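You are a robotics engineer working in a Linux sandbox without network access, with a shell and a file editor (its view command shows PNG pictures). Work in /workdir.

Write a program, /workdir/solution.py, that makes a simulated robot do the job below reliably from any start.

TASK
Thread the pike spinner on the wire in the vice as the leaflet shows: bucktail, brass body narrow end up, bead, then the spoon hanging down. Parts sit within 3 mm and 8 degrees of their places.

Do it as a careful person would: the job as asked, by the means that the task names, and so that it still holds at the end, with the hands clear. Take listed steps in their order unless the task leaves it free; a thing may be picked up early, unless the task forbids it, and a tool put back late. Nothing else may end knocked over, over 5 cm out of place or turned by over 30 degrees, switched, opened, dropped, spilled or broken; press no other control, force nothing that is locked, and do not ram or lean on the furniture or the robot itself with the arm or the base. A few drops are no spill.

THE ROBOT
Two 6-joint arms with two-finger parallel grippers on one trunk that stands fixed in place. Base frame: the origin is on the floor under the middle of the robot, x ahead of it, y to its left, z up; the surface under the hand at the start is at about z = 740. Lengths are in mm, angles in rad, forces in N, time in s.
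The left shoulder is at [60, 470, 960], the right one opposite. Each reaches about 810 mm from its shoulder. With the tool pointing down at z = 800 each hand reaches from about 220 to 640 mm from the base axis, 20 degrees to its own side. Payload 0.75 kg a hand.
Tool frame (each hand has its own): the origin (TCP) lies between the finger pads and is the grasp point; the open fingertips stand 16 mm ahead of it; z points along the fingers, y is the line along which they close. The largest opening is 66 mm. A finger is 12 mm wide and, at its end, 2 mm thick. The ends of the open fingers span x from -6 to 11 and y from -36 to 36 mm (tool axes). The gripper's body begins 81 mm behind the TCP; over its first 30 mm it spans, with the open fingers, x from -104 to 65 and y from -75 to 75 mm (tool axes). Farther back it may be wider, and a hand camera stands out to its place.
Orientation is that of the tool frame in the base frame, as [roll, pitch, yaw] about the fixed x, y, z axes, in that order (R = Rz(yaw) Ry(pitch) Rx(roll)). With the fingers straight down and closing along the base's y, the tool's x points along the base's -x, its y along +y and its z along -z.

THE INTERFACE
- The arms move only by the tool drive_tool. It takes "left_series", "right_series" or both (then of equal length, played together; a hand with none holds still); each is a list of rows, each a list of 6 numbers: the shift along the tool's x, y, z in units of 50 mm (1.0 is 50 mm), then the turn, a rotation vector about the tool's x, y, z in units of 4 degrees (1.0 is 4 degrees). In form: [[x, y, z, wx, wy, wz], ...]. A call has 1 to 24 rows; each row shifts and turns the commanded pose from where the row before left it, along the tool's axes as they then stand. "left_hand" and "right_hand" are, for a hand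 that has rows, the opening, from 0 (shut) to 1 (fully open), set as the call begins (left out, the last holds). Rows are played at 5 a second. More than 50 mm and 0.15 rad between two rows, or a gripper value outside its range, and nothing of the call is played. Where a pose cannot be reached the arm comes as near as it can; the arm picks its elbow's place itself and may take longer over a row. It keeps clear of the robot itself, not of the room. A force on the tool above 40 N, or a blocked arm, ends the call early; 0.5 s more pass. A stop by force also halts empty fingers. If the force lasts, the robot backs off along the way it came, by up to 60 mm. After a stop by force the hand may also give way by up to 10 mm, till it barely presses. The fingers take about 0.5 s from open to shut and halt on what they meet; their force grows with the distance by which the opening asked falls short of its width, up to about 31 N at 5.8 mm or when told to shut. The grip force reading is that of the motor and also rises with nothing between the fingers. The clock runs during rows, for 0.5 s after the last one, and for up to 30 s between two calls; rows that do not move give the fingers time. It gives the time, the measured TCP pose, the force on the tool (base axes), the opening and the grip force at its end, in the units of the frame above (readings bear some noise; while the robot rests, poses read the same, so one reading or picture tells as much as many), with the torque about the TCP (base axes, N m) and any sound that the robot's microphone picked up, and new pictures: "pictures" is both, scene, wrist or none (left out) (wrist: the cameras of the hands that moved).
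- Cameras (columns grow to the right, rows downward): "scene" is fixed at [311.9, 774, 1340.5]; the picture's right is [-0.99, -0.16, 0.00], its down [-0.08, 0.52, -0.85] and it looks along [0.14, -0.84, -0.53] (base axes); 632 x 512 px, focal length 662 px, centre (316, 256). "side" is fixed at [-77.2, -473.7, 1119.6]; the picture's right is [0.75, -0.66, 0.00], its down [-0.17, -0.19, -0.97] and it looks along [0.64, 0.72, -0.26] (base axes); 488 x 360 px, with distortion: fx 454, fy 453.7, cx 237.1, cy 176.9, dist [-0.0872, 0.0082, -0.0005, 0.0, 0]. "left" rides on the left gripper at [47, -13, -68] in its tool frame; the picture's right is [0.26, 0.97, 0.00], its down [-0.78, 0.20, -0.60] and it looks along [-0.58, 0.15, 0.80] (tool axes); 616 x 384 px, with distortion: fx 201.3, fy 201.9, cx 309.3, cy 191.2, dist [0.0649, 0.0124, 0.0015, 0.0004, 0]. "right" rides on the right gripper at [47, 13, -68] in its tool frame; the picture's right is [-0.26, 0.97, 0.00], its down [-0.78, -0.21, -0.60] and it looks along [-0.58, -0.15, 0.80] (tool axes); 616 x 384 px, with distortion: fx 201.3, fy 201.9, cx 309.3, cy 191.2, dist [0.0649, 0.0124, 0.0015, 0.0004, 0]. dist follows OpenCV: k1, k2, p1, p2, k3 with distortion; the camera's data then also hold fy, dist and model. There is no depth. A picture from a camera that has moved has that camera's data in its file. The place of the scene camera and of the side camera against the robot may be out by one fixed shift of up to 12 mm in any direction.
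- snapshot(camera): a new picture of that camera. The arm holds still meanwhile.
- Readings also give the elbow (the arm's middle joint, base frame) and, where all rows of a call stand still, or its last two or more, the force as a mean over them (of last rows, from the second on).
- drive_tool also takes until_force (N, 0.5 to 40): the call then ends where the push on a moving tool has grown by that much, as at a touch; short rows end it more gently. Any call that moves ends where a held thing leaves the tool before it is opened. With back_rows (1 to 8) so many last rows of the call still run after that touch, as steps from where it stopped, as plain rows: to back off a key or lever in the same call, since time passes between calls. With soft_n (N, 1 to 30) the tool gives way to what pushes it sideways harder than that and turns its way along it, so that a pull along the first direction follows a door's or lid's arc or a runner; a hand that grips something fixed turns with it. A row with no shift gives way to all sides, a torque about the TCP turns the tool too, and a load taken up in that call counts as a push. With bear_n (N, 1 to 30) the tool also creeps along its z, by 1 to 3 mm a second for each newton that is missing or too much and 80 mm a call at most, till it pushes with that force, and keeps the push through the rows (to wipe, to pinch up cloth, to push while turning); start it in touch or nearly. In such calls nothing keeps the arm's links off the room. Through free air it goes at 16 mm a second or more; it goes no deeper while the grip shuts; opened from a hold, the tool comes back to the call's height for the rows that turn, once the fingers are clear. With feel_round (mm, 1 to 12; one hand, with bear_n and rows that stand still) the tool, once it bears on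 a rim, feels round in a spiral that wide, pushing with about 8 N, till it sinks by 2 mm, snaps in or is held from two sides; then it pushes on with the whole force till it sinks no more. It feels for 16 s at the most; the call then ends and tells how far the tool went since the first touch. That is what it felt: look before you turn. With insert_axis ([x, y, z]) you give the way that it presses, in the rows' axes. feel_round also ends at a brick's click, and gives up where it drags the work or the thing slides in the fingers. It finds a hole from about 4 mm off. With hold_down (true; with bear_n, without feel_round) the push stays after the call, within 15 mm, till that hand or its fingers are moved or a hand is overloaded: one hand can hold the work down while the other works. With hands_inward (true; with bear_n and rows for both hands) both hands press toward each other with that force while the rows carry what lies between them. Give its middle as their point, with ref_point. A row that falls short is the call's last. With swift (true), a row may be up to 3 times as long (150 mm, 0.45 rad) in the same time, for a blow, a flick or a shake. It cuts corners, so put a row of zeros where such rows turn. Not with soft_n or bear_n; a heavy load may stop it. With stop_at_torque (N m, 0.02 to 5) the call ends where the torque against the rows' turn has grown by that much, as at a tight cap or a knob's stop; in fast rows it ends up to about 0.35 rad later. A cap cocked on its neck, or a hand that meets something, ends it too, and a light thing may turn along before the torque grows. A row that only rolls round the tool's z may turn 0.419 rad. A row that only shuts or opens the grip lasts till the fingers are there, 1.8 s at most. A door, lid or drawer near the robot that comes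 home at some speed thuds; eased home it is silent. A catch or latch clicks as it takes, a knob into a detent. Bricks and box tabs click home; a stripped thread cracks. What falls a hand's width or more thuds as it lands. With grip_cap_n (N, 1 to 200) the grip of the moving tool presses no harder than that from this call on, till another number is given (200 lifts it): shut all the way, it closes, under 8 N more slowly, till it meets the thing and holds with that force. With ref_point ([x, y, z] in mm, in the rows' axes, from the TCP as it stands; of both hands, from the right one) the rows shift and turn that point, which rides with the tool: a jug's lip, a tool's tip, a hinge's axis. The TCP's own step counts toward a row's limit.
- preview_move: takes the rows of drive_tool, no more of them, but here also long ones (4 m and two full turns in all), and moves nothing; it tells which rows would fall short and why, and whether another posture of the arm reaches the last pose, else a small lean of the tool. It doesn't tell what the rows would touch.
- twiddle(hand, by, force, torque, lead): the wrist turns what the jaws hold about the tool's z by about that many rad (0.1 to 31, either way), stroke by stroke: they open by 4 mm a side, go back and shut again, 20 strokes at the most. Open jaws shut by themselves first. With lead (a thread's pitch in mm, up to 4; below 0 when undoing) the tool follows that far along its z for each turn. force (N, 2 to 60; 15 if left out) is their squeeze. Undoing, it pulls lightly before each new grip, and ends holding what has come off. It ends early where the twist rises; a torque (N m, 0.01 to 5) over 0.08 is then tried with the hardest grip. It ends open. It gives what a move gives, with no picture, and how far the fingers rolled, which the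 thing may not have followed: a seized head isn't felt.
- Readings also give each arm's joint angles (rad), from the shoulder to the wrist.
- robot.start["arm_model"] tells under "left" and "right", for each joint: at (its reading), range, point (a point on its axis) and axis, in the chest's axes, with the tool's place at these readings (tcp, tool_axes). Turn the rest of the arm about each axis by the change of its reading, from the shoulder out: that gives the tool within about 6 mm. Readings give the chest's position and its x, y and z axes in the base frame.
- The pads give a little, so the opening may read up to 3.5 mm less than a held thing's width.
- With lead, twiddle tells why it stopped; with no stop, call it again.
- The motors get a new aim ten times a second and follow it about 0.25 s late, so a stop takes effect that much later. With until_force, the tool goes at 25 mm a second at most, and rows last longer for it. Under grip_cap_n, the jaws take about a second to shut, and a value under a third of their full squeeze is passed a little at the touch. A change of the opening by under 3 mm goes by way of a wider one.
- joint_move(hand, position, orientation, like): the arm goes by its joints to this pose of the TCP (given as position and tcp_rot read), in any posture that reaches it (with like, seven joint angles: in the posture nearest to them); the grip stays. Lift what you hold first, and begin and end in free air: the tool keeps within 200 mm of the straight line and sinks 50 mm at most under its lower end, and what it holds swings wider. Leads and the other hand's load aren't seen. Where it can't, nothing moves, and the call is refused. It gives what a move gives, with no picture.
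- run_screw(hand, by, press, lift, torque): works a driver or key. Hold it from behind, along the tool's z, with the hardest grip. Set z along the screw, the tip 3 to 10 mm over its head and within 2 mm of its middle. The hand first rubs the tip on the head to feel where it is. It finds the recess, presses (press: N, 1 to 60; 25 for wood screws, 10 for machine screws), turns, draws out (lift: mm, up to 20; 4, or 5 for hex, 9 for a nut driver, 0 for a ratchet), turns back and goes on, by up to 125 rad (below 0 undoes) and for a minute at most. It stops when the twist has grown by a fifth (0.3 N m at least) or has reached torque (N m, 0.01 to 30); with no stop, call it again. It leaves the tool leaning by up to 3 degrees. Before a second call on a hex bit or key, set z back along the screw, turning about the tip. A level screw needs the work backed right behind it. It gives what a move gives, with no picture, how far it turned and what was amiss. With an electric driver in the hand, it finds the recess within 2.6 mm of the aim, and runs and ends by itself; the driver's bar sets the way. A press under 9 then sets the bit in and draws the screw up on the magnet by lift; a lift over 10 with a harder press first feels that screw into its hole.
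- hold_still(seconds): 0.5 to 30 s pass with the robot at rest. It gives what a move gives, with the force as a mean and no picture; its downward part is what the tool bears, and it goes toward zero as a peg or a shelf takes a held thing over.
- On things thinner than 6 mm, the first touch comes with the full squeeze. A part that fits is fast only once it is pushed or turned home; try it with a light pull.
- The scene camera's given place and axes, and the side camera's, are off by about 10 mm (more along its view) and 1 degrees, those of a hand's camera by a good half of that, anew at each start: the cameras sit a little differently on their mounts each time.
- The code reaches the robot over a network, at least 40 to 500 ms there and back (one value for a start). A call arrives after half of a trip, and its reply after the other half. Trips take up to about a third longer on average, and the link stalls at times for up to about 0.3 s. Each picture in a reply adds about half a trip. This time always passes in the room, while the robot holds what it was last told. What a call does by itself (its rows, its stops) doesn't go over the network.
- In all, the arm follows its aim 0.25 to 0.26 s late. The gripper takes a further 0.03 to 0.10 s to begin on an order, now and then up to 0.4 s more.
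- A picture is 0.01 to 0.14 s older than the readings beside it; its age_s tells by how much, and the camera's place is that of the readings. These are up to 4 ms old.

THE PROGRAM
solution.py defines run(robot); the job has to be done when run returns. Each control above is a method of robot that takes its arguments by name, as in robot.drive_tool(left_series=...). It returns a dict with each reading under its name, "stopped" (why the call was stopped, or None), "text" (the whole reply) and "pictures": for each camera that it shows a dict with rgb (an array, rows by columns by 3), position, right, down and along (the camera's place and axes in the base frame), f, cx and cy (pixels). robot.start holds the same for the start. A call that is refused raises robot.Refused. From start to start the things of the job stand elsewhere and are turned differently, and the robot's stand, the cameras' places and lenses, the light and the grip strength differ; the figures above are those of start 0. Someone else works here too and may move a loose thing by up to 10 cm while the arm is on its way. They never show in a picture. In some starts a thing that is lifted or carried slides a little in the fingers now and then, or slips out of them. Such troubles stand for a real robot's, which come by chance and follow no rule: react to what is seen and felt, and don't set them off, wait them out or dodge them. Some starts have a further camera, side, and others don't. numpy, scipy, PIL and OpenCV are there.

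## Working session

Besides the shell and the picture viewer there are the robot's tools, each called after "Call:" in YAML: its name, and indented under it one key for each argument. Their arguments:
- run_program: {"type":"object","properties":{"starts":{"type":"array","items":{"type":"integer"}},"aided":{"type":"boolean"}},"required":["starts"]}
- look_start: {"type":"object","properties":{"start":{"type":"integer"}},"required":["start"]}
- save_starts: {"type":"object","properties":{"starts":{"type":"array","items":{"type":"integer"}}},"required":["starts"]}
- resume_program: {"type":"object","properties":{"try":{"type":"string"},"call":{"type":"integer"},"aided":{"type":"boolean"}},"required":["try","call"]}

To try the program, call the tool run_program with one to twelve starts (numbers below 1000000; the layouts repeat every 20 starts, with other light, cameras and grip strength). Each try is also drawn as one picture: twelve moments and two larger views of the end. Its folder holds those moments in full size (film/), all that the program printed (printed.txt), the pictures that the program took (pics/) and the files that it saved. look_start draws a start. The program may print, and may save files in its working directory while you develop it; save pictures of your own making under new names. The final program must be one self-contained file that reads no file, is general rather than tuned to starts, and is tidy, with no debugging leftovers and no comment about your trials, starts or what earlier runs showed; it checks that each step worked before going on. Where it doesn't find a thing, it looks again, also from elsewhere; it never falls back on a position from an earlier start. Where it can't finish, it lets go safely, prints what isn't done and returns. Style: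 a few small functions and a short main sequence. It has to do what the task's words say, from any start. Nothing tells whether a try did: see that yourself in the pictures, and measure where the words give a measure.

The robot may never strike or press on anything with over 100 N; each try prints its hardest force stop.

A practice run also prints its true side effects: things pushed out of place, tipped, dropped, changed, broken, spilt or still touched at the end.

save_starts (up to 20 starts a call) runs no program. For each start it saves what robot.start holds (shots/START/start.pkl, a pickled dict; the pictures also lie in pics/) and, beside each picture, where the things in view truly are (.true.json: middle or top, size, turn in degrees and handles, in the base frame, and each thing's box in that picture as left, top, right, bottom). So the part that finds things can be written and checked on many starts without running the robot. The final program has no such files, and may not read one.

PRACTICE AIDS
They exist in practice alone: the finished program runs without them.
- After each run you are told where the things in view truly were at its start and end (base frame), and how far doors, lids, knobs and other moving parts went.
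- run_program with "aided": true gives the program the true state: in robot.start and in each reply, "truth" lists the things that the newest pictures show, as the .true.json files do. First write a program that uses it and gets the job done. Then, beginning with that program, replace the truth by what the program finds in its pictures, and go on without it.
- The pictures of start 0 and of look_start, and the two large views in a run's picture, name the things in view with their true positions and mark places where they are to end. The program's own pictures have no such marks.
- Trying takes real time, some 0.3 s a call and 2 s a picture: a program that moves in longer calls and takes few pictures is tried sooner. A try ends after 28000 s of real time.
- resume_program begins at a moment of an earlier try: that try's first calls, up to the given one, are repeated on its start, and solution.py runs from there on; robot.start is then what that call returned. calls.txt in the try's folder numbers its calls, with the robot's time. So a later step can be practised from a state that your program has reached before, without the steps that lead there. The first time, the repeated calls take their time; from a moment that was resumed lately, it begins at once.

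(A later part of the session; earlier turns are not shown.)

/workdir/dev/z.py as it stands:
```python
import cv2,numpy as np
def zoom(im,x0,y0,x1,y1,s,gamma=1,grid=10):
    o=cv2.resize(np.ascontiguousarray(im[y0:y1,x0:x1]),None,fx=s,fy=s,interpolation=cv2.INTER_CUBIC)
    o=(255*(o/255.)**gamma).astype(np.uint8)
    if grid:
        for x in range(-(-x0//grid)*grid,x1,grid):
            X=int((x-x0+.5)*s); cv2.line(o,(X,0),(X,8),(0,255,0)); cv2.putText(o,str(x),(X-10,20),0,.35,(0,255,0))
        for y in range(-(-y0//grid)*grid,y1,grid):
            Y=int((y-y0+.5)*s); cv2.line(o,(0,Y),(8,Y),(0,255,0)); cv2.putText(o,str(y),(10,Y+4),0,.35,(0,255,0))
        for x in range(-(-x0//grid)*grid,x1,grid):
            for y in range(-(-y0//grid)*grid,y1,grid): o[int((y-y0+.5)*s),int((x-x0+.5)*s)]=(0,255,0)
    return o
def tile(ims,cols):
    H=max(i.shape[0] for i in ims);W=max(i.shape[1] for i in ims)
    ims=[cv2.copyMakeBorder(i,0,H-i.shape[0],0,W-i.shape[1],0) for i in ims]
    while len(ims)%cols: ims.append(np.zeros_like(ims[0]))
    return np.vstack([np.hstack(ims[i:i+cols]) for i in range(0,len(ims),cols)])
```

```bash
cd /workdir && cat src/j_wire.py src/k_thread.py src/l_turn.py src/m_main.py
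```

```text
# ---------------------------------------------------------------- seeing the wire and the part in the hand

def across(view, point):
    """The level direction at right angles to the view's line of sight to the point."""
    return unit(np.cross(point - view.pose[:3, 3], UP))


def sideways(view, point, reach):
    """A square grid of shifts at right angles to the view's line of sight to the point."""
    side, steps = across(view, point), np.arange(-reach, reach + 0.1, 0.5)
    return plan_grid(steps, steps, 0).reshape(-1, 3) @ [side, unit(np.cross(side, point - view.pose[:3, 3])), UP]


def find_wire(view, tip, reach, part):
    """How far across from tip the view shows the wire, or None where the part covers it or other lines rival it."""
    heights, offsets = np.arange(-42, -3, 0.75), np.arange(-reach - 2, reach + 2.05, 0.1)
    points = tip + heights[:, None, None] * UP + offsets[:, None] * across(view, tip)
    strip = gaussian_filter1d(sample(view.tone, view.pixels(points)), 1, axis=0)
    covered = behind_fingers(view, moved(inverse(view.pose), points.reshape(-1, 3)), 1.5)
    covered |= part.hides(view.pose[:3, 3], 2 * points.reshape(-1, 3) - view.pose[:3, 3], 1.5)
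    strip[covered.reshape(strip.shape[:2])] = np.nan
    middle, flanks = strip[:, 20:-20], (strip[:, 4:-36], strip[:, 36:-4])
    ridge = np.minimum(*(np.linalg.norm(middle - flank, axis=2) for flank in flanks))
    shown, offsets = np.isfinite(ridge).sum(0), offsets[20:-20]
    score = gaussian_filter1d(np.nansum(ridge / (ridge + 4), 0) / (shown + 12), 2)
    score, best = score - np.quantile(score, 0.3), score.argmax()
    away = np.abs(offsets - offsets[best])
    near = np.maximum(score - 0.6 * score[best], 0) * (away < 1.4)
    in_sight = shown[best] > 12 and shown[np.abs(offsets) < reach / 2].min() > 12
    beyond_doubt = score[best] > 0.15 and score[away > 2].max() < 0.7 * score[best]
    return near @ offsets / near.sum() if in_sight and beyond_doubt else None


def fingertips(width, name, hold):
    """The outline of the ends of two fingers that hold a part, as another camera sees them."""
    def outline(view, pose):
        fingers, kept = finger_frames(pose, width), []
        for finger, other in (fingers, fingers[::-1]):
            points, normals = rim(view, finger, FINGER, 120)
            seen, free = moved(finger, points), points[:, 2] > -15
            free &= ~hidden(inverse(other)[:3, 3], moved(inverse(other), seen), FINGER_FACES, -0.9)
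            free &= ~Part(name, pose @ hold).hides(np.zeros(3), seen, -0.9)
            kept.append(np.c_[moved(inverse(pose), seen), normals][free])
        return np.hsplit(np.vstack(kept), [3])
    return outline


def find_hand(view, arm, name, hold):
    """Shift the other hand's view so that it shows this hand where it is reckoned to be; returns the shift."""
    tool = arm.tool()
    shifts = sideways(view, tool[:3, 3], 17)
    fingers = outline_scores(fingertips(arm.width, name, hold), [view], tool, shifts)
    part = outline_scores(silhouette(name), [view], tool @ hold, shifts).reshape(int(len(shifts) ** 0.5), -1)
    scores = fingers + 0.7 * cv2.dilate(part, np.ones((13, 13))).ravel() - 0.0005 * (shifts ** 2).sum(1)
    shift = shifts[scores.argmax()]
    view.pose = nudged(view.pose, -shift)
    view.fingers = view.fingers + finger_frames(inverse(view.pose) @ tool, arm.width)
    return shift


def rough_holds(name, views, tool, hold):
    """The holds that fit the views best: one close to the given hold and one after a long slide."""
    steps = np.arange(-14, 14.1, 0.7)
    sight = unit(hold[:3, 3] - moved(inverse(tool), views[0].pose[:3, 3]))
    slides = np.outer(steps, unit(np.cross(sight, [0, 1, 0])))
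    tilts = range(-16, 17, 4) if len(views) > 1 and name != "bead" else [0]
    options, outline = ([], []), silhouette(name)
    for depth, tilt, roll in product(1.2 * np.arange(-13, 9), tilts, range(-28, 29, 7) if name == "spoon" else [0]):
        centred = depth * sight * [1, 0, 1] - [0, hold[1, 3], 0]
        guess = nudged(hold, centred, [0, tilt, 0]) @ frame(axes=rot_about([0, 0, roll]))
        scores = outline_scores(outline, views, tool @ guess, slides @ tool[:3, :3].T)
        scores -= (tilt / 60) ** 2 + (roll / 150) ** 2
        for kept, doubt in zip(options, (1, 0.05)):
            weighed = scores - doubt * (0.002 * steps ** 2 + 0.004 * depth ** 2)
            kept.append((weighed.max(), nudged(guess, slides[weighed.argmax()])))
    return [max(kept, key=lambda option: option[0])[1] for kept in options]


def fit_hold(name, views, tool, hold):
    """How the part sits in the hand, from the hand's own view and maybe the other hand's; and how well that fits."""
    def fitted(pose):
        def placed(x, view):
            return inverse(view.pose) @ nudged(pose, x[:3] + x[6] * UP * views.index(view), x[3:6])

        spread = np.repeat([0.5, 0.01 if name == "bead" else 2, 0.5], [3, 3, 1])
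        x, shares = fit_edges(views, "rgb", silhouette(name, 60), placed, spread, (3, 2, 2), 3)
        return inverse(tool) @ nudged(pose, x[:3], x[3:6]), shares.mean()

    near, far = (fitted(tool @ guess) for guess in rough_holds(name, views, tool, hold))
    return far if far[1] > near[1] + 0.07 else near


# ---------------------------------------------------------------- threading

class Aim:
    """A held part and the wire's tip, both as the holding arm has to reckon with them."""

    def __init__(self, grasp):
        self.name, self.grasp, self.arm = grasp.name, grasp, grasp.arm
        self.tip, self.sightings = WIRE_TOP * UP, {}

    def part(self):
        return Part(self.name, self.arm.tool() @ self.grasp.hold)

    def mouth(self):
        """Where the lower end of the part's bore is, from the wire's tip."""
        return moved(self.part().pose, [0, 0, -HALF_LENGTH[self.name]]) - self.tip

    def tool(self, gap, beside=(0, 0)):
        """The tool pose that holds the part upright, with its lower end so far above the tip."""
        axes = rot_z(np.radians(spin_for(self.grasp.hold, self.grasp.heading)))
        return self.grasp.tool_for(frame(self.tip + [*beside, HALF_LENGTH[self.name] + gap], axes))

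    def note_wire(self, view, key, reach):
        """Correct the tip's place by where the view shows the wire; tells whether that bears out what was known."""
        top = self.tip + min(0, self.mouth()[2]) * UP
        offset = find_wire(view, top, reach, self.part())
        if offset is None:
            return False
        normal = across(view, top)
        self.sightings[key] = (normal, normal @ top + offset)
        normals, places = map(np.array, zip(*self.sightings.values()))
        self.tip = self.tip + np.linalg.lstsq(normals, places - normals @ self.tip, rcond=0.1)[0]
        return abs(offset) < 4

    def note_hold(self, views):
        hold, fit = fit_hold(self.name, views, self.arm.tool(), self.grasp.hold)
        if fit < 0.3 + 0.07 * len(views) or not self.grasp.holds():
            raise Trouble(f"the {self.name} does not sit in the fingers as it should")
        self.grasp.hold = hold

    def sight_alone(self):
        """See the part and the wire with the holding hand's camera, stepping aside if the part covers the wire."""
        for step in (0, 32, -32, 20, -20):
            self.arm.go(nudged(self.tool(16 - abs(step) / 2.5), step * (self.tool(16) @ self.grasp.hold)[:3, 1]))
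            view = self.arm.look()
            if step == 0:
                self.note_hold([view])
            seen = self.note_wire(view, "own", 9)
            self.arm.go(self.tool(16))
            if seen:
                return
        raise Shifted("the wire is not to be seen")

    def sight(self, watcher, reach=4):
        """See the part and the wire with both hands' cameras; tells whether the watcher saw the wire as expected."""
        own, other = self.arm.look(), watcher.look()
        self.tip[2] = WIRE_TOP - find_hand(other, self.arm, self.name, self.grasp.hold)[2] / 2
        self.note_hold([own, other])
        self.note_wire(own, "own", 4)
        return self.note_wire(other, "other", reach)


def watch(room, aim):
    """Bring the other hand to a side from which its camera sees the wire; returns that arm."""
    watcher = room.other(aim.arm)
    for turn in (90, 72, 108, 81):
        heading = aim.grasp.heading + turn * watcher.sign
        travel(room, watcher, viewpoint(room, watcher, aim.tip + 5 * UP, 140, heading, 85, 20), 20)
        if aim.sight(watcher, 9):
            return watcher
    raise Shifted("the wire is not to be seen from the side")


def slip_on(aim, watcher, beside):
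    """Try to bring the part down over the wire's tip; tells whether the wire is then in its bore."""
    arm = aim.arm
    for _ in range(3):
        arm.go(aim.tool(8, beside))
        if np.linalg.norm(arm.go(aim.tool(3.5, beside), pace=3)[:2]) < 1:
            break
    for gap in (-7, -16):
        if arm.go(aim.tool(gap, beside), pace=2.5)[2] < (-5 if gap < -10 else -6):
            return False
    aim.sight(watcher)
    return aim.mouth()[2] < -10 and np.linalg.norm(aim.mouth()[:2]) < aim.grasp.width / 3


def lower(aim):
    """Slide the part down the wire till just above its seat, giving way to where the wire guides it."""
    bottom = SEAT[aim.name] + 2 - HALF_LENGTH[aim.name] - WIRE_TOP
    for gap in np.linspace(aim.mouth()[2], bottom, int((aim.mouth()[2] - bottom) / 18) + 2)[1:]:
        aim.tip[:2] += 0.4 * aim.mouth()[:2]
        if aim.arm.go(aim.tool(gap), pace=4)[2] < -9 and gap > bottom + 5:
            raise Trouble(f"the {aim.name} sticks on the wire")


def lift_off(grasp):
    """Take a part that is held on or next to the wire up clear of it."""
    x, y, z = (grasp.arm.tool() @ grasp.hold)[:3, 3]
    if np.hypot(x, y) < 25 and z > SEAT[grasp.name] - 10:
        for _ in np.arange(z, WIRE_TOP + HALF_LENGTH[grasp.name] + ARRIVAL[grasp.name] - 8, 15):
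            grasp.arm.go(nudged(grasp.arm.tool(), 15 * UP), pace=5)


def thread(room, grasp):
    """Take the held part over the wire's tip and down to its seat."""
    arm, aim = grasp.arm, Aim(grasp)
    travel(room, arm, arm.solve(aim.tool(ARRIVAL[grasp.name]), bend=0.1), 20)
    aim.sight_alone()
    watcher = watch(room, aim)
    for ahead, left in ((0, 0), (0, 0), (1.7, 0), (-1.7, 0), (0, 1.7), (0, -1.7)):
        arm.go(aim.tool(10))
        aim.sight(watcher)
        if slip_on(aim, watcher, rot_z(np.radians(grasp.heading))[:2, :2] @ [ahead, left]):
            park(room, watcher)
            return lower(aim)
        arm.go(nudged(arm.tool(), (8 - aim.mouth()[2]) * UP), pace=5)
    raise Trouble(f"the {grasp.name} does not go on the wire")


# ---------------------------------------------------------------- the parts on the wire

BLADE_WAY, BLADE_LEAN = -90, np.radians(8)


def seated(name, yaw):
    """The parts up to the named one on their seats; the spoon hangs with its blade leaning in."""
    return [Part(each, on_wire(SEAT[each], yaw) @ frame(axes=rot_y(BLADE_LEAN * (each == "spoon"))))
            for each in ORDER[:ORDER.index(name) + 1]]


def stack_shift(view, parts):
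    """How well the view shows the parts on the wire, and how far beside their reckoned place."""
    middle = on_wire(np.mean([part.pose[2, 3] for part in parts]))

    def outline(view, _):
        kept = []
        for part in parts:
            others = [other for other in parts if other is not part]
            points, normals = silhouette(part.name, 30, others)(view, inverse(view.pose) @ part.pose)
            kept.append(np.c_[moved(inverse(middle) @ part.pose, points), normals])
        return np.hsplit(np.vstack(kept), [3])

    shifts = sideways(view, middle[:3, 3], 11)
    scores = outline_scores(outline, [view], middle, shifts) - 0.0003 * (shifts ** 2).sum(1)
    return scores.max(), shifts[scores.argmax()]


def fit_on_seat(name, views):
    """The pose on its seat that fits the part best to the views, and how well it does."""
    def rough(yaws):
        return max(yaws, key=lambda yaw: sum(stack_shift(view, seated(name, yaw))[0] for view in views))

    yaw = rough(rough(range(0, 360, 12)) + np.arange(-9, 10, 3)) if name == "spoon" else 0
    *below, part = parts = seated(name, yaw)
    for view in views:
        view.pose = nudged(view.pose, -stack_shift(view, parts)[1])
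    return refine(silhouette(name, 60, below), views, part.pose, [0.4, 0.4, 0.4, 1.5, 1.5, 6], 0.5, (3, 2, 2))


def on_seat(room, name):
    """The part's pose if the hands' cameras show it on its seat, or else None."""
    views = []
    for arm in sorted(room.arms, key=lambda arm: np.linalg.norm(arm.tool()[:2, 3])):
        only(room, arm)
        views += look_from(room, arm, (SEAT[name] - 15) * UP, [(heading_of(arm, UP) + 20 * arm.sign, 80)], 130)
    pose, fit = fit_on_seat(name, views)
    return pose if fit > 0.58 else None


def turns_for(room, grasp, yaw):
    """The yaws through which a hand that holds the spoon on the wire gets its blade nearest to its place."""
    arm, error, options = grasp.arm, wrapped(BLADE_WAY - yaw), []
    clearance = room.gauge(arm, 26, but=["stack", "spoon"], alone=True)

    def free(q):
        back = arm.solve(arm.tool(q) @ BACK, q, bend=0.12)
        return back is not None and (q > LOWEST).all() and (q < HIGHEST).all() and clearance(q) > 8

    for turn in (error, error - 360 * np.sign(error)):
        turns = np.linspace(yaw, yaw + turn, int(abs(turn) / 7) + 2)
        path = takewhile(free, walk(arm, (grasp.tool_for(on_wire(SEAT["spoon"], each)) for each in turns)))
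        options.append(list(turns[:len(list(path))]))
    return min(options, key=lambda turns: abs(wrapped(BLADE_WAY - turns[-1])) + len(turns) / 10 if turns else 999)


def swivel(grasp, turns):
    """Turn the held spoon about the wire, giving way to it."""
    centre = (grasp.arm.tool() @ grasp.hold)[:3, 3]
    for turn in turns[1:]:
        centre[:2] -= 0.4 * grasp.arm.go(grasp.tool_for(frame(centre, rot_z(np.radians(turn)))), pace=6)[:2]


def sleeve_grasp(room, yaw):
    """The grasp on the threaded spoon's sleeve that turns it best, and the yaws it passes."""
    options, spoon = [], Part("spoon", on_wire(SEAT["spoon"], yaw))
    for arm, tilt, side, askew in product(room.arms, (40, 55, 70, 85), (0, 180), range(-30, 31, 10)):
        axes = pointing(side + askew, tilt)
        hold = inverse(frame(2 * UP - axes @ [PAD_MIDDLE, 0, FINGERTIP - 5], axes))
        grasp = Grasp(spoon, arm, hold, 2 * UP, 9.2, 26, abs(askew) / 8 + abs(tilt - 60) / 15)
        tool = grasp.tool_for(spoon.pose)
        path = follow(arm, [tool @ BACK, tool])
        turns = [] if path is None or pinches_blade(grasp.hold) else turns_for(room, grasp, yaw)
        if len(turns) > 1:
            cost = grasp.cost + 2 * strain(path) + 10 * room.balked(tool)
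            options.append((abs(wrapped(BLADE_WAY - turns[-1])) + cost, grasp, turns))
    if not options:
        raise Lost("no hand gets at the spoon to turn it")
    return min(options, key=lambda option: option[0])[1:]


def turn_spoon(room, yaw):
    """Pinch the threaded spoon's sleeve and turn the blade towards its place."""
    grasp, turns = sleeve_grasp(room, yaw)
    arm, tool = grasp.arm, grasp.tool_for(grasp.rest)
    only(room, arm)
    room.balks.append(tool)
    travel(room, arm, arm.solve(tool @ BACK), 15)
    seen = nudged(tool, stack_shift(arm.look(), seated("spoon", yaw))[1])
    arm.grip(grasp.opening)
    arm.go(seen @ BACK)
    arm.go(seen @ frame([0, 0, -10]), within=1.5, tries=2)
    arm.go(nudged(tool, stack_shift(arm.look(), seated("spoon", yaw))[1]), tries=3, pace=4)
    arm.grip(grasp.width + 4)
    arm.grip(0)
    if grasp.holds():
        swivel(grasp, turns)
        room.balks.clear()
    let_go(arm)


# ---------------------------------------------------------------- the job

def put_back(room, grasp):
    """Leave the held part on the first free spot of the board that the hand gets to."""
    lift_off(grasp)
    for _, pose in islice(resting_places(room, grasp), 6):
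        with suppress(Trouble):
            set_down(room, grasp, pose)
        if not (grasp.arm.held and grasp.holds()):
            return


def recover(room):
    """Set down what a hand still holds and take both hands clear."""
    for arm in sorted(room.arms, key=lambda arm: bool(arm.held)):
        with suppress(Trouble):
            if arm.held and arm.held.holds():
                put_back(room, arm.held)
            elif room.gauge(arm, arm.width)(arm.joints) < 15:
                let_go(arm)
        arm.held = None
        park(room, arm)


def attempt(room, name, patience):
    """Thread the part or, if it lies awkwardly, bring it to where it can be taken for that."""
    part, arm = find(room, name)
    grasp = threading_grasp(room, part, arm)
    detour = (grasp is None or grasp.cost > patience) and relay(room, part)
    awkward = len(room.balks) > 2 or not (grasp or detour)
    push = awkward and min(shoves(room, part), key=lambda option: option[0], default=None)
    if push:
        shove(room, part, *push[1:])
    elif detour:
        pick(room, part, detour[0])
        set_down(room, *detour)
    elif grasp:
        pick(room, part, grasp)
        thread(room, grasp)
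        if name == "spoon":
            swivel(grasp, turns_for(room, grasp, spin_for(grasp.hold, grasp.heading)))
        let_go(grasp.arm)
    else:
        raise Trouble(f"the {name} lies where no hand can take it")


def put_on(room, name):
    """Get the part onto its seat on the wire; returns its pose there."""
    for patience in np.arange(2.5, 8.5, 0.5):
        try:
            attempt(room, name, patience)
        except Lost:
            raise
        except Trouble as trouble:
            print(f"Trying again: {trouble}.")
            recover(room)
            if isinstance(trouble, Shifted):
                survey(room, calibrate(room), ORDER[ORDER.index(name):])
        pose = None if name in room.loose else on_seat(room, name)
        if pose is not None:
            return pose
    raise Lost(f"the {name} did not go on the wire")


def set_blade(room, pose):
    """Turn the threaded spoon till its blade hangs on the side that the leaflet shows."""
    for _ in range(8):
        if pose is None:
            raise Lost("the spoon is not to be seen on its seat")
        room.loose["spoon"], yaw = Part("spoon", pose), bearing(pose[:3, 0])
        if abs(wrapped(yaw - BLADE_WAY)) < 4:
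            return
        try:
            turn_spoon(room, yaw)
        except Trouble as trouble:
            print(f"Trying again: {trouble}.")
            recover(room)
        pose = on_seat(room, "spoon")
    raise Lost("the spoon does not stay turned as it should")


def run(robot):
    room, steps = Room(robot), [f"threading the {name}" for name in ORDER] + ["turning the blade to the right"]
    try:
        survey(room, calibrate(room), ORDER)
        for name in ORDER:
            pose = put_on(room, name)
            steps.pop(0)
        set_blade(room, pose)
        print("The spinner is threaded.")
    except (Trouble, robot.Refused) as trouble:
        print(f"Not done: {', '.join(steps)}; {trouble}.")
    with suppress(Trouble, robot.Refused):
        recover(room)
```

```bash
cd /workdir && awk 'length>120' solution.py | wc -l && grep -nE 'open\(|pickle|truth|sys\.|import os' solution.py; python -c "import solution; print(solution.run)"; cp solution.py dev/plain_v3.py; wc solution.py; rm -rf __pycache__
```

```text
0
<function run at 0x7fbeabd13420>
 1745 10660 82395 solution.py
```

Call:
run_program:
  starts: [200,201,202,203,204,205,206,207,208,209,210,211]

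```text
start 200: the program ran to its end; ended at 657 s after 329 calls; force stops 0; side effects: none; picture: runs/049_start200/film.png
truly, at the start (base frame, mm): yellow bucktail middle [379.0, 71.0, 760.0], turned -82.0 degrees; brass spinner body middle [423.0, -58.0, 764.0], turned 108.0 degrees; red bead middle [569.0, 209.0, 757.0], turned 145.0 degrees; spinner spoon middle [436.0, -15.0, 758.0], turned 155.0 degrees; spinner vice middle [520.0, 50.0, 846.0], turned -90.0 degrees; spinner board middle [520.0, 50.0, 779.0], turned -90.0 degrees
truly, at the end (base frame, mm): yellow bucktail middle [520.0, 51.0, 832.0], turned -51.0 degrees; brass spinner body middle [520.0, 51.0, 866.0], turned 154.0 degrees; red bead middle [520.0, 50.0, 887.0], turned 116.0 degrees; spinner spoon middle [520.0, 46.0, 880.0], turned -89.0 degrees
The spinner is threaded.

start 201: the program ran to its end; ended at 1045 s after 449 calls; force stops 0; side effects: none; picture: runs/049_start201/film.png
truly, at the start (base frame, mm): yellow bucktail middle [556.0, 71.0, 770.0], turned 35.0 degrees; brass spinner body middle [512.0, 268.0, 764.0], turned 98.0 degrees; red bead middle [495.0, -107.0, 747.0], turned -162.0 degrees; spinner spoon middle [464.0, -45.0, 758.0], turned -137.0 degrees; spinner vice middle [520.0, 150.0, 846.0], turned -90.0 degrees; spinner board middle [520.0, 150.0, 779.0], turned -90.0 degrees
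truly, at the end (base frame, mm): yellow bucktail middle [520.0, 151.0, 832.0], turned -49.0 degrees; brass spinner body middle [520.0, 151.0, 866.0], turned 61.0 degrees; red bead middle [520.0, 151.0, 887.0], turned 95.0 degrees; spinner spoon middle [521.0, 146.0, 880.0], turned -88.0 degrees
The spinner is threaded.

start 202: the program ran to its end; ended at 673 s after 336 calls; force stops 0; side effects: none; picture: runs/049_start202/film.png
truly, at the start (base frame, mm): yellow bucktail middle [564.0, 146.0, 770.0], turned 33.0 degrees; brass spinner body middle [552.0, -152.0, 764.0], turned -128.0 degrees; red bead middle [461.0, 198.0, 757.0], turned -77.0 degrees; spinner spoon middle [438.0, -109.0, 758.0], turned 32.0 degrees; spinner vice middle [520.0, 50.0, 846.0], turned -90.0 degrees; spinner board middle [520.0, 50.0, 779.0], turned -90.0 degrees
truly, at the end (base frame, mm): yellow bucktail middle [520.0, 50.0, 832.0], turned 65.0 degrees; brass spinner body middle [520.0, 50.0, 866.0], turned -164.0 degrees; red bead middle [520.0, 50.0, 887.0], turned -146.0 degrees; spinner spoon middle [521.0, 44.0, 880.0], turned -90.0 degrees
The spinner is threaded.

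start 203: the program ran to its end; ended at 592 s after 298 calls; force stops 0; side effects: none; picture: runs/049_start203/film.png
truly, at the start (base frame, mm): yellow bucktail middle [429.0, -101.0, 770.0], turned 26.0 degrees; brass spinner body middle [430.0, -150.0, 764.0], turned -8.0 degrees; red bead middle [611.0, 155.0, 757.0], turned -137.0 degrees; spinner spoon middle [378.0, -58.0, 744.0], turned 147.0 degrees; spinner vice middle [520.0, -50.0, 846.0], turned -90.0 degrees; spinner board middle [520.0, -50.0, 779.0], turned -90.0 degrees
truly, at the end (base frame, mm): yellow bucktail middle [519.0, -50.0, 832.0], turned 80.0 degrees; brass spinner body middle [520.0, -50.0, 866.0], turned 75.0 degrees; red bead middle [519.0, -50.0, 887.0], turned -121.0 degrees; spinner spoon middle [519.0, -54.0, 880.0], turned -90.0 degrees
The spinner is threaded.

start 204: the program ran to its end; ended at 570 s after 304 calls; force stops 0; side effects: none; picture: runs/049_start204/film.png
truly, at the start (base frame, mm): yellow bucktail middle [532.0, 301.0, 760.0], turned 135.0 degrees; brass spinner body middle [621.0, 72.0, 764.0], turned 39.0 degrees; red bead middle [457.0, -153.0, 757.0], turned 59.0 degrees; spinner spoon middle [447.0, 88.0, 758.0], turned -71.0 degrees; spinner vice middle [520.0, 50.0, 846.0], turned -90.0 degrees; spinner board middle [520.0, 50.0, 779.0], turned -90.0 degrees
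truly, at the end (base frame, mm): yellow bucktail middle [521.0, 51.0, 832.0], turned 27.0 degrees; brass spinner body middle [521.0, 51.0, 866.0], turned 27.0 degrees; red bead middle [521.0, 50.0, 887.0], turned 8.0 degrees; spinner spoon middle [521.0, 46.0, 880.0], turned -88.0 degrees
The spinner is threaded.

start 205: the program ran to its end; ended at 886 s after 460 calls; force stops 0; side effects: none; picture: runs/049_start205/film.png
truly, at the start (base frame, mm): yellow bucktail middle [522.0, 154.0, 770.0], turned -144.0 degrees; brass spinner body middle [533.0, -286.0, 747.0], turned 23.0 degrees; red bead middle [543.0, -201.0, 757.0], turned -83.0 degrees; spinner spoon middle [367.0, -38.0, 744.0], turned 27.0 degrees; spinner vice middle [520.0, -50.0, 846.0], turned -90.0 degrees; spinner board middle [520.0, -50.0, 779.0], turned -90.0 degrees
truly, at the end (base frame, mm): yellow bucktail middle [520.0, -49.0, 832.0], turned 176.0 degrees; brass spinner body middle [520.0, -49.0, 866.0], turned 104.0 degrees; red bead middle [521.0, -49.0, 887.0], turned -120.0 degrees; spinner spoon middle [520.0, -54.0, 880.0], turned -90.0 degrees
Trying again: the wire is not to be seen.
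The spinner is threaded.

start 206: the program ran to its end; ended at 860 s after 439 calls; force stops 0; side effects: none; picture: runs/049_start206/film.png
truly, at the start (base frame, mm): yellow bucktail middle [422.0, 239.0, 770.0], turned -6.0 degrees; brass spinner body middle [420.0, 331.0, 764.0], turned 60.0 degrees; red bead middle [383.0, -41.0, 747.0], turned 105.0 degrees; spinner spoon middle [590.0, 213.0, 758.0], turned 137.0 degrees; spinner vice middle [520.0, 150.0, 846.0], turned -90.0 degrees; spinner board middle [520.0, 150.0, 779.0], turned -90.0 degrees
truly, at the end (base frame, mm): yellow bucktail middle [521.0, 151.0, 832.0], turned -158.0 degrees; brass spinner body middle [520.0, 151.0, 866.0], turned 22.0 degrees; red bead middle [521.0, 150.0, 887.0], turned 155.0 degrees; spinner spoon middle [520.0, 147.0, 880.0], turned -88.0 degrees; spinner vice middle [520.0, 151.0, 846.0], turned -90.0 degrees
Trying again: the left hand stopped: stopped in row 19 (left hand): the held thing left the tool; the commanded pose is now the measured one.
The spinner is threaded.

start 207: the program ran to its end; ended at 597 s after 284 calls; force stops 0; side effects: none; picture: runs/049_start207/film.png
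truly, at the start (base frame, mm): yellow bucktail middle [496.0, 305.0, 770.0], turned -56.0 degrees; brass spinner body middle [536.0, -30.0, 764.0], turned 12.0 degrees; red bead middle [437.0, 274.0, 757.0], turned 16.0 degrees; spinner spoon middle [453.0, -113.0, 744.0], turned -148.0 degrees; spinner vice middle [520.0, 150.0, 846.0], turned -90.0 degrees; spinner board middle [520.0, 150.0, 779.0], turned -90.0 degrees
truly, at the end (base frame, mm): yellow bucktail middle [519.0, 151.0, 832.0], turned -43.0 degrees; brass spinner body middle [601.0, 21.0, 764.0], turned 8.0 degrees; red bead middle [437.0, 274.0, 757.0], turned 16.0 degrees; spinner spoon middle [453.0, -113.0, 744.0], turned -148.0 degrees
Trying again: the body lies where no hand can take it.
Trying again: the body lies where no hand can take it.
Trying again: the body lies where no hand can take it.
Trying again: the body lies where no hand can take it.
Trying again: the body lies where no hand can take it.
Trying again: the body lies where no hand can take it.
Trying again: the body lies where no hand can take it.
Trying again: the body lies where no hand can take it.
Trying again: the body lies where no hand can take it.
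Trying again: the body lies where no hand can take it.
Trying again: the body lies where no hand can take it.
Trying again: the body lies where no hand can take it.
Not done: threading the body, threading the bead, threading the spoon, turning the blade to the right; the body did not go on the wire.

start 208: the program ran to its end; ended at 609 s after 303 calls; force stops 0; side effects: none; picture: runs/049_start208/film.png
truly, at the start (base frame, mm): yellow bucktail middle [430.0, 169.0, 760.0], turned 176.0 degrees; brass spinner body middle [558.0, 202.0, 764.0], turned 40.0 degrees; red bead middle [432.0, -74.0, 747.0], turned -84.0 degrees; spinner spoon middle [630.0, 275.0, 758.0], turned 73.0 degrees; spinner vice middle [570.0, 100.0, 846.0], turned -90.0 degrees; spinner board middle [570.0, 100.0, 779.0], turned -90.0 degrees
truly, at the end (base frame, mm): yellow bucktail middle [570.0, 100.0, 832.0], turned 110.0 degrees; brass spinner body middle [571.0, 100.0, 866.0], turned 73.0 degrees; red bead middle [570.0, 99.0, 887.0], turned -62.0 degrees; spinner spoon middle [571.0, 95.0, 880.0], turned -89.0 degrees
The spinner is threaded.

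start 209: the program ran to its end; ended at 620 s after 299 calls; force stops 0; side effects: none; picture: runs/049_start209/film.png
truly, at the start (base frame, mm): yellow bucktail middle [414.0, -24.0, 770.0], turned -162.0 degrees; brass spinner body middle [498.0, -107.0, 764.0], turned -136.0 degrees; red bead middle [401.0, -69.0, 747.0], turned 80.0 degrees; spinner spoon middle [471.0, 191.0, 758.0], turned -125.0 degrees; spinner vice middle [520.0, 50.0, 846.0], turned -90.0 degrees; spinner board middle [520.0, 50.0, 779.0], turned -90.0 degrees
truly, at the end (base frame, mm): yellow bucktail middle [519.0, 49.0, 832.0], turned -85.0 degrees; brass spinner body middle [519.0, 49.0, 866.0], turned 157.0 degrees; red bead middle [519.0, 49.0, 887.0], turned 116.0 degrees; spinner spoon middle [519.0, 45.0, 880.0], turned -87.0 degrees
The spinner is threaded.

start 210: the program ran to its end; ended at 751 s after 399 calls; force stops 0; side effects: none; picture: runs/049_start210/film.png
truly, at the start (base frame, mm): yellow bucktail middle [423.0, -34.0, 770.0], turned 1.0 degrees; brass spinner body middle [668.0, 159.0, 747.0], turned -99.0 degrees; red bead middle [547.0, 281.0, 747.0], turned 64.0 degrees; spinner spoon middle [437.0, 9.0, 758.0], turned 152.0 degrees; spinner vice middle [520.0, 50.0, 846.0], turned -90.0 degrees; spinner board middle [520.0, 50.0, 779.0], turned -90.0 degrees
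truly, at the end (base frame, mm): yellow bucktail middle [520.0, 49.0, 832.0], turned 46.0 degrees; brass spinner body middle [520.0, 49.0, 866.0], turned -61.0 degrees; red bead middle [520.0, 49.0, 887.0], turned 119.0 degrees; spinner spoon middle [520.0, 45.0, 880.0], turned -91.0 degrees
The spinner is threaded.

start 211: the program ran to its end; ended at 847 s after 377 calls; force stops 0; side effects: none; picture: runs/049_start211/film.png
truly, at the start (base frame, mm): yellow bucktail middle [375.0, 52.0, 760.0], turned -35.0 degrees; brass spinner body middle [425.0, 222.0, 764.0], turned 113.0 degrees; red bead middle [428.0, 76.0, 757.0], turned -122.0 degrees; spinner spoon middle [376.0, -35.0, 744.0], turned 111.0 degrees; spinner vice middle [520.0, 150.0, 846.0], turned -90.0 degrees; spinner board middle [520.0, 150.0, 779.0], turned -90.0 degrees
truly, at the end (base frame, mm): yellow bucktail middle [520.0, 150.0, 832.0], turned -49.0 degrees; brass spinner body middle [520.0, 150.0, 866.0], turned 93.0 degrees; red bead middle [520.0, 150.0, 887.0], turned -132.0 degrees; spinner spoon middle [521.0, 146.0, 880.0], turned -90.0 degrees; spinner vice middle [521.0, 150.0, 846.0], turned -90.0 degrees
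The spinner is threaded.
```

View /workdir/runs/049_start207/film.png

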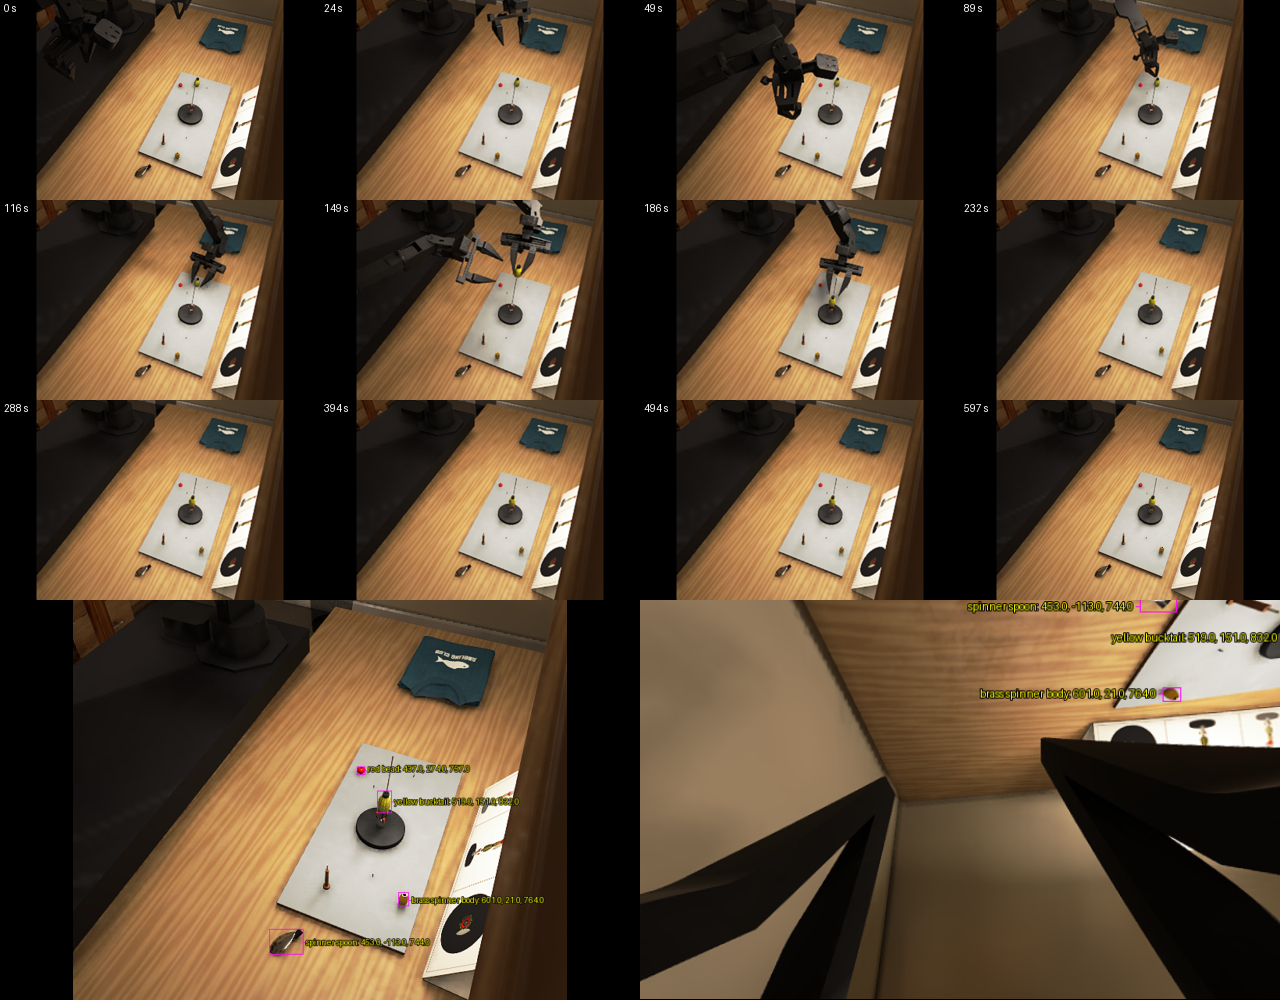

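```bash
cd /workdir; ls dev | tr '\n' ' '; echo; cat dev/t60.py; cat dev/par.sh; ls runs/049_start207; cat dev/x10.py | head -80
```

```text
__pycache__ bf.py cal.pkl cal4.py cam.py crops.py ed.py em.py ex.py ff.pkl ff.py hook.py kin.py ld.py lg.sh m.py par.sh pics.py plain_v1.py plain_v2.py plain_v3.py plot.py poses_bead.pkl poses_body.pkl poses_bucktail.pkl poses_spoon.pkl rv.py shapefit.py sol.py t1.py t10.py t11.py t12.py t13.py t14.py t15.py t16.py t17.py t18.py t19.py t2.py t20.py t21.py t22.py t23.py t24.py t25.py t26.py t27.py t28.py t29.py t3.py t30.py t31.py t32.py t33.py t34.py t35.py t36.py t37.py t38.py t39.py t4.py t40.py t41.py t42.py t43.py t44.py t45.py t46.py t5.py t50.py t51.py t51.txt t52.py t53.py t54.py t55.py t56.py t57.py t58.py t59.py t6.py t60.py t61.py t7.py t8.py t9.py tracer.py truth.py x1.py x10.py x2.py x3.py x4.py x5.py x6.py x7.py x8.py x9.py z.py 
from hook import *
import sys
for s in map(int,sys.argv[1:]):
    d=data(s); room=dataroom(d); survey(room,d['views'][:-1],ORDER); out=[]; t=time.time()
    for k in ORDER:
        part=room.loose[k]; g=threading_grasp(room,part); r=(g is None or g.cost>2.5) and relay(room,part)
        def D(g): p=moved(g.hold,PINCHES[k][0][0]); return f'{g.arm.side[0]}{g.cost:.1f} x{p[0]-3.2:.0f} d{16-p[2]:.0f}'
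        out.append((D(g) if g else '-')+(' R '+D(r[0]) if r else ''))
        del room.loose[k]
    print(s,' | '.join(out),f'{time.time()-t:.0f}s',flush=True)
export OMP_NUM_THREADS=1 OPENBLAS_NUM_THREADS=1; (python3 $1 0 1 2 3 4 5 6 7 8 9 > /tmp/a.txt 2>&1 &  python3 $1 10 11 12 13 14 15 16 17 18 19 > /tmp/b.txt 2>&1; wait); cat /tmp/a.txt /tmp/b.txt
calls.txt
film
film.png
pics
printed.txt
solution.py
from tracer import *
def run(robot):
    robot=traced(robot)
    go=getattr(Arm.go,'orig',Arm.go)
    def g(arm,pose,within=1.0,tries=1,pace=10):
        if tries<4: return go(arm,pose,within,tries,pace)
        for k in range(tries):
            s=go(arm,pose,within,1,pace)
            if np.linalg.norm(s)<within and k==0: break
            if k==3 and np.linalg.norm(s)>2: L('   go',k,'short',s.round(1),'tool',(s@arm.tool()[:3,:3]).round(1),'F',np.round(arm.force),'tip',moved(arm.tool(),[3.2,0,16]).round(1),'z',arm.tool()[:3,2].round(2),'y',arm.tool()[:3,1].round(2),'w',arm.width)
            if np.linalg.norm(s)<within: break
        if np.linalg.norm(s)>3: dump('short',(slimv(arm.look()),arm.tool(),pose,arm.width))
        return s
    g.orig=go; Arm.go=g
    sol.run(robot)
```

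```bash
cd /workdir/dev && cat hook.py; cat tracer.py; cat x6.py; cat t61.py; nproc; free -g
```

```text
import sol,pickle,time,numpy as np
from sol import *
np.set_printoptions(precision=2, suppress=True, linewidth=170)
class Rec:
    """records truth and counts calls"""
    def __init__(s,robot): s.robot=robot; s.Refused=robot.Refused; s.start=robot.start; s.truth={}; s.n=0; s.last=robot.start; s.note(robot.start)
    def note(s,r):
        for t in r.get('truth') or []: s.truth[t['name'].split()[-1]]=t
        if 'time' in r: s.last=r
        if r.get('stopped'): log(s.n,'STOP',r['stopped'])
    def __getattr__(s,k):
        f=getattr(s.robot,k)
        def g(**a):
            try: r=f(**a)
            except s.Refused as e: log('REFUSED',k,e); raise
            s.n+=1; s.note(r); return r
        return g
def slim(v):
    v=copy(v); v.__dict__={k:x for k,x in v.__dict__.items() if k in('rgb','focal','centre','dist','pose','joints','tool','width','hands')}; v.rgb=v.rgb.astype(np.float16); return v
def fat(v): v.rgb=v.rgb.astype(np.float32); return v
def armstate(a): return {k:v for k,v in a.__dict__.items() if k!='robot'}
def mkarm(d,robot=None):
    a=Arm.__new__(Arm); a.__dict__.update(d); a.robot=robot; return a
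def save(name,o): pickle.dump(o,open(name,'wb'))
def load(name): return pickle.load(open(name,'rb'))
import builtins
def log(*a):
    with open('log.txt','a') as f: builtins.print(*a,file=f)
def rel(robot,k):
    return np.array(robot.truth[k]['centre'])-np.array(robot.start_vice)*[1,1,0]
import glob,cv2
from z import tile
def data(s):
    d=load(glob.glob(f'/workdir/runs/01[01]_start{s}/cal.pkl')[0])
    for v in d['views']+sum(d['close'].values(),[]): fat(v)
    from truth import truth
    d['t0']=truth(s)
    for k in('t0','truth'):
        for t in d[k].values(): t['p']=np.array(t['centre'])-np.array(d['vice'])*[1,1,0]
    return d
class Crop:
    """virtual upright camera centred on T"""
    def __init__(s,v,T,mm=.2,size=(300,300),gamma=.8):
        s.v,s.T,s.mm,s.size=v,np.array(T,float),mm,size
        s.c=v.pose[:3,3]; s.z=unit(s.T-s.c); s.x=unit(np.cross(s.z,UP)); s.y=np.cross(s.z,s.x); s.d=np.linalg.norm(s.T-s.c)
        a,b=np.meshgrid((np.arange(size[0])-size[0]/2)*mm,(np.arange(size[1])-size[1]/2)*mm)
        g=v.pixels(s.T+a[...,None]*s.x+b[...,None]*s.y).astype(np.float32)
        s.im=(255*np.clip(cv2.remap(np.ascontiguousarray(v.rgb[...,::-1]),g,None,cv2.INTER_CUBIC)/255,0,1)**gamma).astype(np.uint8)
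    def uv(s,P):
        X=np.atleast_2d(P)-s.c; return np.c_[X@s.x,X@s.y]/(X@s.z)[:,None]*s.d/s.mm+np.array(s.size)/2
    def dots(s,P,col=(0,255,0),r=0):
        for u in s.uv(P):
            if r: cv2.circle(s.im,(int(round(u[0])),int(round(u[1]))),r,col,-1)
            else: cv2.rectangle(s.im,(int(u[0]),int(u[1])),(int(u[0])+1,int(u[1])+1),col,-1)
        return s
    def text(s,t): cv2.putText(s.im,str(t),(3,12),0,.42,(0,255,255)); return s
    def ticks(s,st=5):
        H,W=s.im.shape[:2]
        for k in np.arange(-100,101,st):
            x=int(W/2+k/s.mm); y=int(H/2+k/s.mm); L=12 if k==0 else 5
            cv2.line(s.im,(x,H),(x,H-L),(0,255,0)); cv2.line(s.im,(0,y),(L,y),(0,255,0))
        return s
def show(cs,cols,name='a'): cv2.imwrite(f'/workdir/v/{name}.png',tile([c.im if hasattr(c,'im') else c for c in cs],cols))
def closeviews(d,k):
    for v in d['close'][k]:
        v.mount=inverse(v.tool)@v.pose; v.fingers=finger_frames(inverse(v.mount),66)
    return d['close'][k]
def draw(name,v,pose,mm=.25,size=(260,240),at=None):
    P,n=silhouette(name)(v,inverse(v.pose)@pose)
    return Crop(v,moved(pose,[6,0,-18] if name=='spoon' else [0,0,0]) if at is None else at,mm,size).dots(moved(pose,P))
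def angles(T): return np.array([bearing(T[:3,2]),np.degrees(np.arccos(np.clip(T[2,2],-1,1))),np.degrees(np.arctan2(T[2,1],-T[2,0]))]).round()
def dataroom(d):
    arms=[mkarm(a) for a in d['arms']]; room=Room.__new__(Room); room.arms=arms; room.loose={}; room.balks=[]; room.leaflet=d['leaflet']
    for a in arms: a.held=None
    for v in d['views']: v.fingers=[]
    for v in d['views'][:-1]:
        a=min(arms,key=lambda a:np.abs(a.tool(v.joints)@a.mount-v.pose).max()); v.fingers=finger_frames(inverse(a.mount),66)
    return room

def lean(v):
    v.__dict__={k:x for k,x in v.__dict__.items() if k not in('tone','warmth','light')}; return v
def checkpoint(robot,room,name,**more):
    rs=[a.robot for a in room.arms]
    for a in room.arms: a.robot=None
    room.robot=None
    save(f'ck_{name}.pkl',dict(room=room,n=robot.n,time=robot.last['time'],vice=robot.start_vice,**more))
    for a,r in zip(room.arms,rs): a.robot=room.robot=r
    log('checkpoint',name,robot.n,robot.last['time'])
def restore(robot,path):
    d=load(path); robot=Rec(robot); robot.n=d['n']; robot.start_vice=d['vice']
    for a in d['room'].arms: a.robot=d['room'].robot=robot; a.read(robot.start)
    return robot,d['room'],d

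def find_checkpoint(robot,pattern):
    def off(f):
        d=load(f); return sum(np.abs(a.joints-np.delete(robot.start[a.side+'_joint angles'],2)).sum() for a in d['room'].arms)+abs(d['time']-robot.start['time'])/100
    f=min(glob.glob(f'/workdir/runs/{pattern}/ck_*.pkl'),key=off); print(f,round(off(f),3)); return restore(robot,f)
from hook import *
import traceback
S={}
def true(k):
    r=S['robot']
    if k not in r.truth or r.start_vice is None: return ''
    t=r.truth[k]; return f"true {rel(r,k)} y{t['yaw']:.0f} t{t['tilt']}"
def pp(T): return f'{T[:3,3].round(1)} {angles(T)}'
def dump(kind,o):
    n=S['robot'].n; save(f'd_{kind}_{n}.pkl',o)
def slimv(v):
    v=lean(copy(v)); v.rgb=v.rgb.astype(np.float16); return v
def wrap(name,after=None,before=None,owner=sol):
    f=getattr(owner,name); f=getattr(f,'orig',f)
    def g(*a,**k):
        if before: before(*a,**k)
        o=f(*a,**k)
        if after: after(o,*a,**k)
        return o
    g.orig=f; setattr(owner,name,g)
def L(*a): log(S['robot'].n,*a)
def install(robot):
    S['robot']=robot
    wrap('attempt',before=lambda room,name,p: checkpoint(robot,room,f'{robot.n}',k=name))
    wrap('turn_spoon',before=lambda room,yaw: checkpoint(robot,room,f'{robot.n}',k='turn',yaw=yaw))
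    wrap('shove',lambda o,room,part,*a: L('shoved to',pp(part.pose),true(part.name)))
    wrap('survey',lambda o,room,v,names,least=0: L('survey',*[f'{k} {room.loose[k].pose[:3,3].round()}' for k in room.loose]))
    def m(o,name,views,place,reach=9):
        if traceback.extract_stack()[-3].name=='inspect':
            L('match',name,len(views),round(o[1],2),pp(o[0]),true(name))
            if o[1]<.7: dump('match',(name,[slimv(v) for v in views],place,o))
    wrap('match',m)
    def fb(o,room,arm,c,views): L('bore',pp(o))
    wrap('find_bore',fb)
    wrap('relay',lambda o,room,part: L('relay',o and (o[0].arm.side,o[0].width,pp(o[1]))))
    wrap('pick',lambda o,room,part,g: L('  picked w',g.arm.width,'hold',g.hold[:3,3]),lambda room,part,g: L('pick',g.name,g.arm.side,round(g.cost,1),'hold',g.hold[:3,3],g.hold[:3,2],'heading',g.heading and round(g.heading)))
    wrap('set_down',lambda o,room,g,pose: L('set down',pp(pose)))
    wrap('sight',lambda o,a,w,r=4: L('    sight' if o else '    SIGHT','tip',a.tip.round(1),'mouth',a.mouth().round(1),'hold',a.grasp.hold[:3,3].round(1),S['shares'],true(a.name)),owner=Aim)
    def fh(o,name,views,tool,hold):
        S['shares']=round(o[1],2); S['pend']=(name,[slimv(v) for v in views],tool,hold,o,true(name)); dump('hold',S['pend'])
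        if len(views)==1: L('    alone',o[0][:3,3].round(1),S['shares'])
    wrap('fit_hold',fh)
    wrap('lower',lambda o,a: L('  lowered',(a.part().pose[:3,3]-a.tip+[0,0,942]).round(1),robot.last[a.arm.side+'_ft_force']))
    wrap('swivel',lambda o,g,t: L('  swivel',g.arm.side,np.round(t[:1]+t[-1:]),'w',g.arm.width,'at',pp(g.arm.tool()@g.hold),'yaw',round(bearing((g.arm.tool()@g.hold)[:3,0]))))
    wrap('sleeve_grasp',lambda o,room,yaw: L('sleeve',o[0].arm.side,o[0].hold[:3,2],round(bearing(inverse(o[0].hold)[:3,2]))))
    def al(o,v,parts):
        if traceback.extract_stack()[-3].name=='turn_spoon': L('    align',round(o[0],2),o[1].round(1))
    wrap('stack_shift',al)
    def seat(o,name,views):
        L('seat',name,len(views),round(o[1],2),pp(o[0]),'yaw',round(bearing(o[0][:3,0])),true(name),'vice',true('vice')); dump('seat',(name,[slimv(v) for v in views],o,robot.truth.get(name)))
    wrap('fit_on_seat',seat)
    def pr(*a): L('PRINT',*a); builtins.print(robot.n,*[str(x)[:110] for x in a])
    sol.print=pr
def traced(robot):
    robot=Rec(robot); robot.start_vice=robot.truth['vice']['centre'] if 'vice' in robot.truth else None
    install(robot); return robot
from tracer import *
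def run(robot): sol.run(traced(robot))
from hook import *
import sys
g0=sol.ground
room=dataroom(data(13))
def D(g): p=moved(g.hold,g.point); return f'{g.arm.side[0]}{g.cost:.1f} x{p[0]-3.2:.0f} d{16-p[2]:.0f}'
m=float(sys.argv[1]); sol.ground=lambda p,margin=0:g0(p,m if margin==3 else margin)
for p in [(-116,23,748),(-117,23,747),(-118,23,748),(-119,23,747),(-120,-70,749),(20,-216.5,747),(20,-218,748),(-40,218,747),(118,100,747)]:
    part=Part('bead',frame(p)); room.loose={'bead':part}; t=time.time()
    g=threading_grasp(room,part); r=(g is None or g.cost>2.5) and relay(room,part)
    print(m,p,(D(g) if g else '-')+(' R '+D(r[0]) if r else ''),len(list(shoves(room,part))),f'{time.time()-t:.0f}s',flush=True)
2
               total        used        free      shared  buff/cache   available
Mem:               3           0           2           0           0           3
Swap:              0           0           0
```

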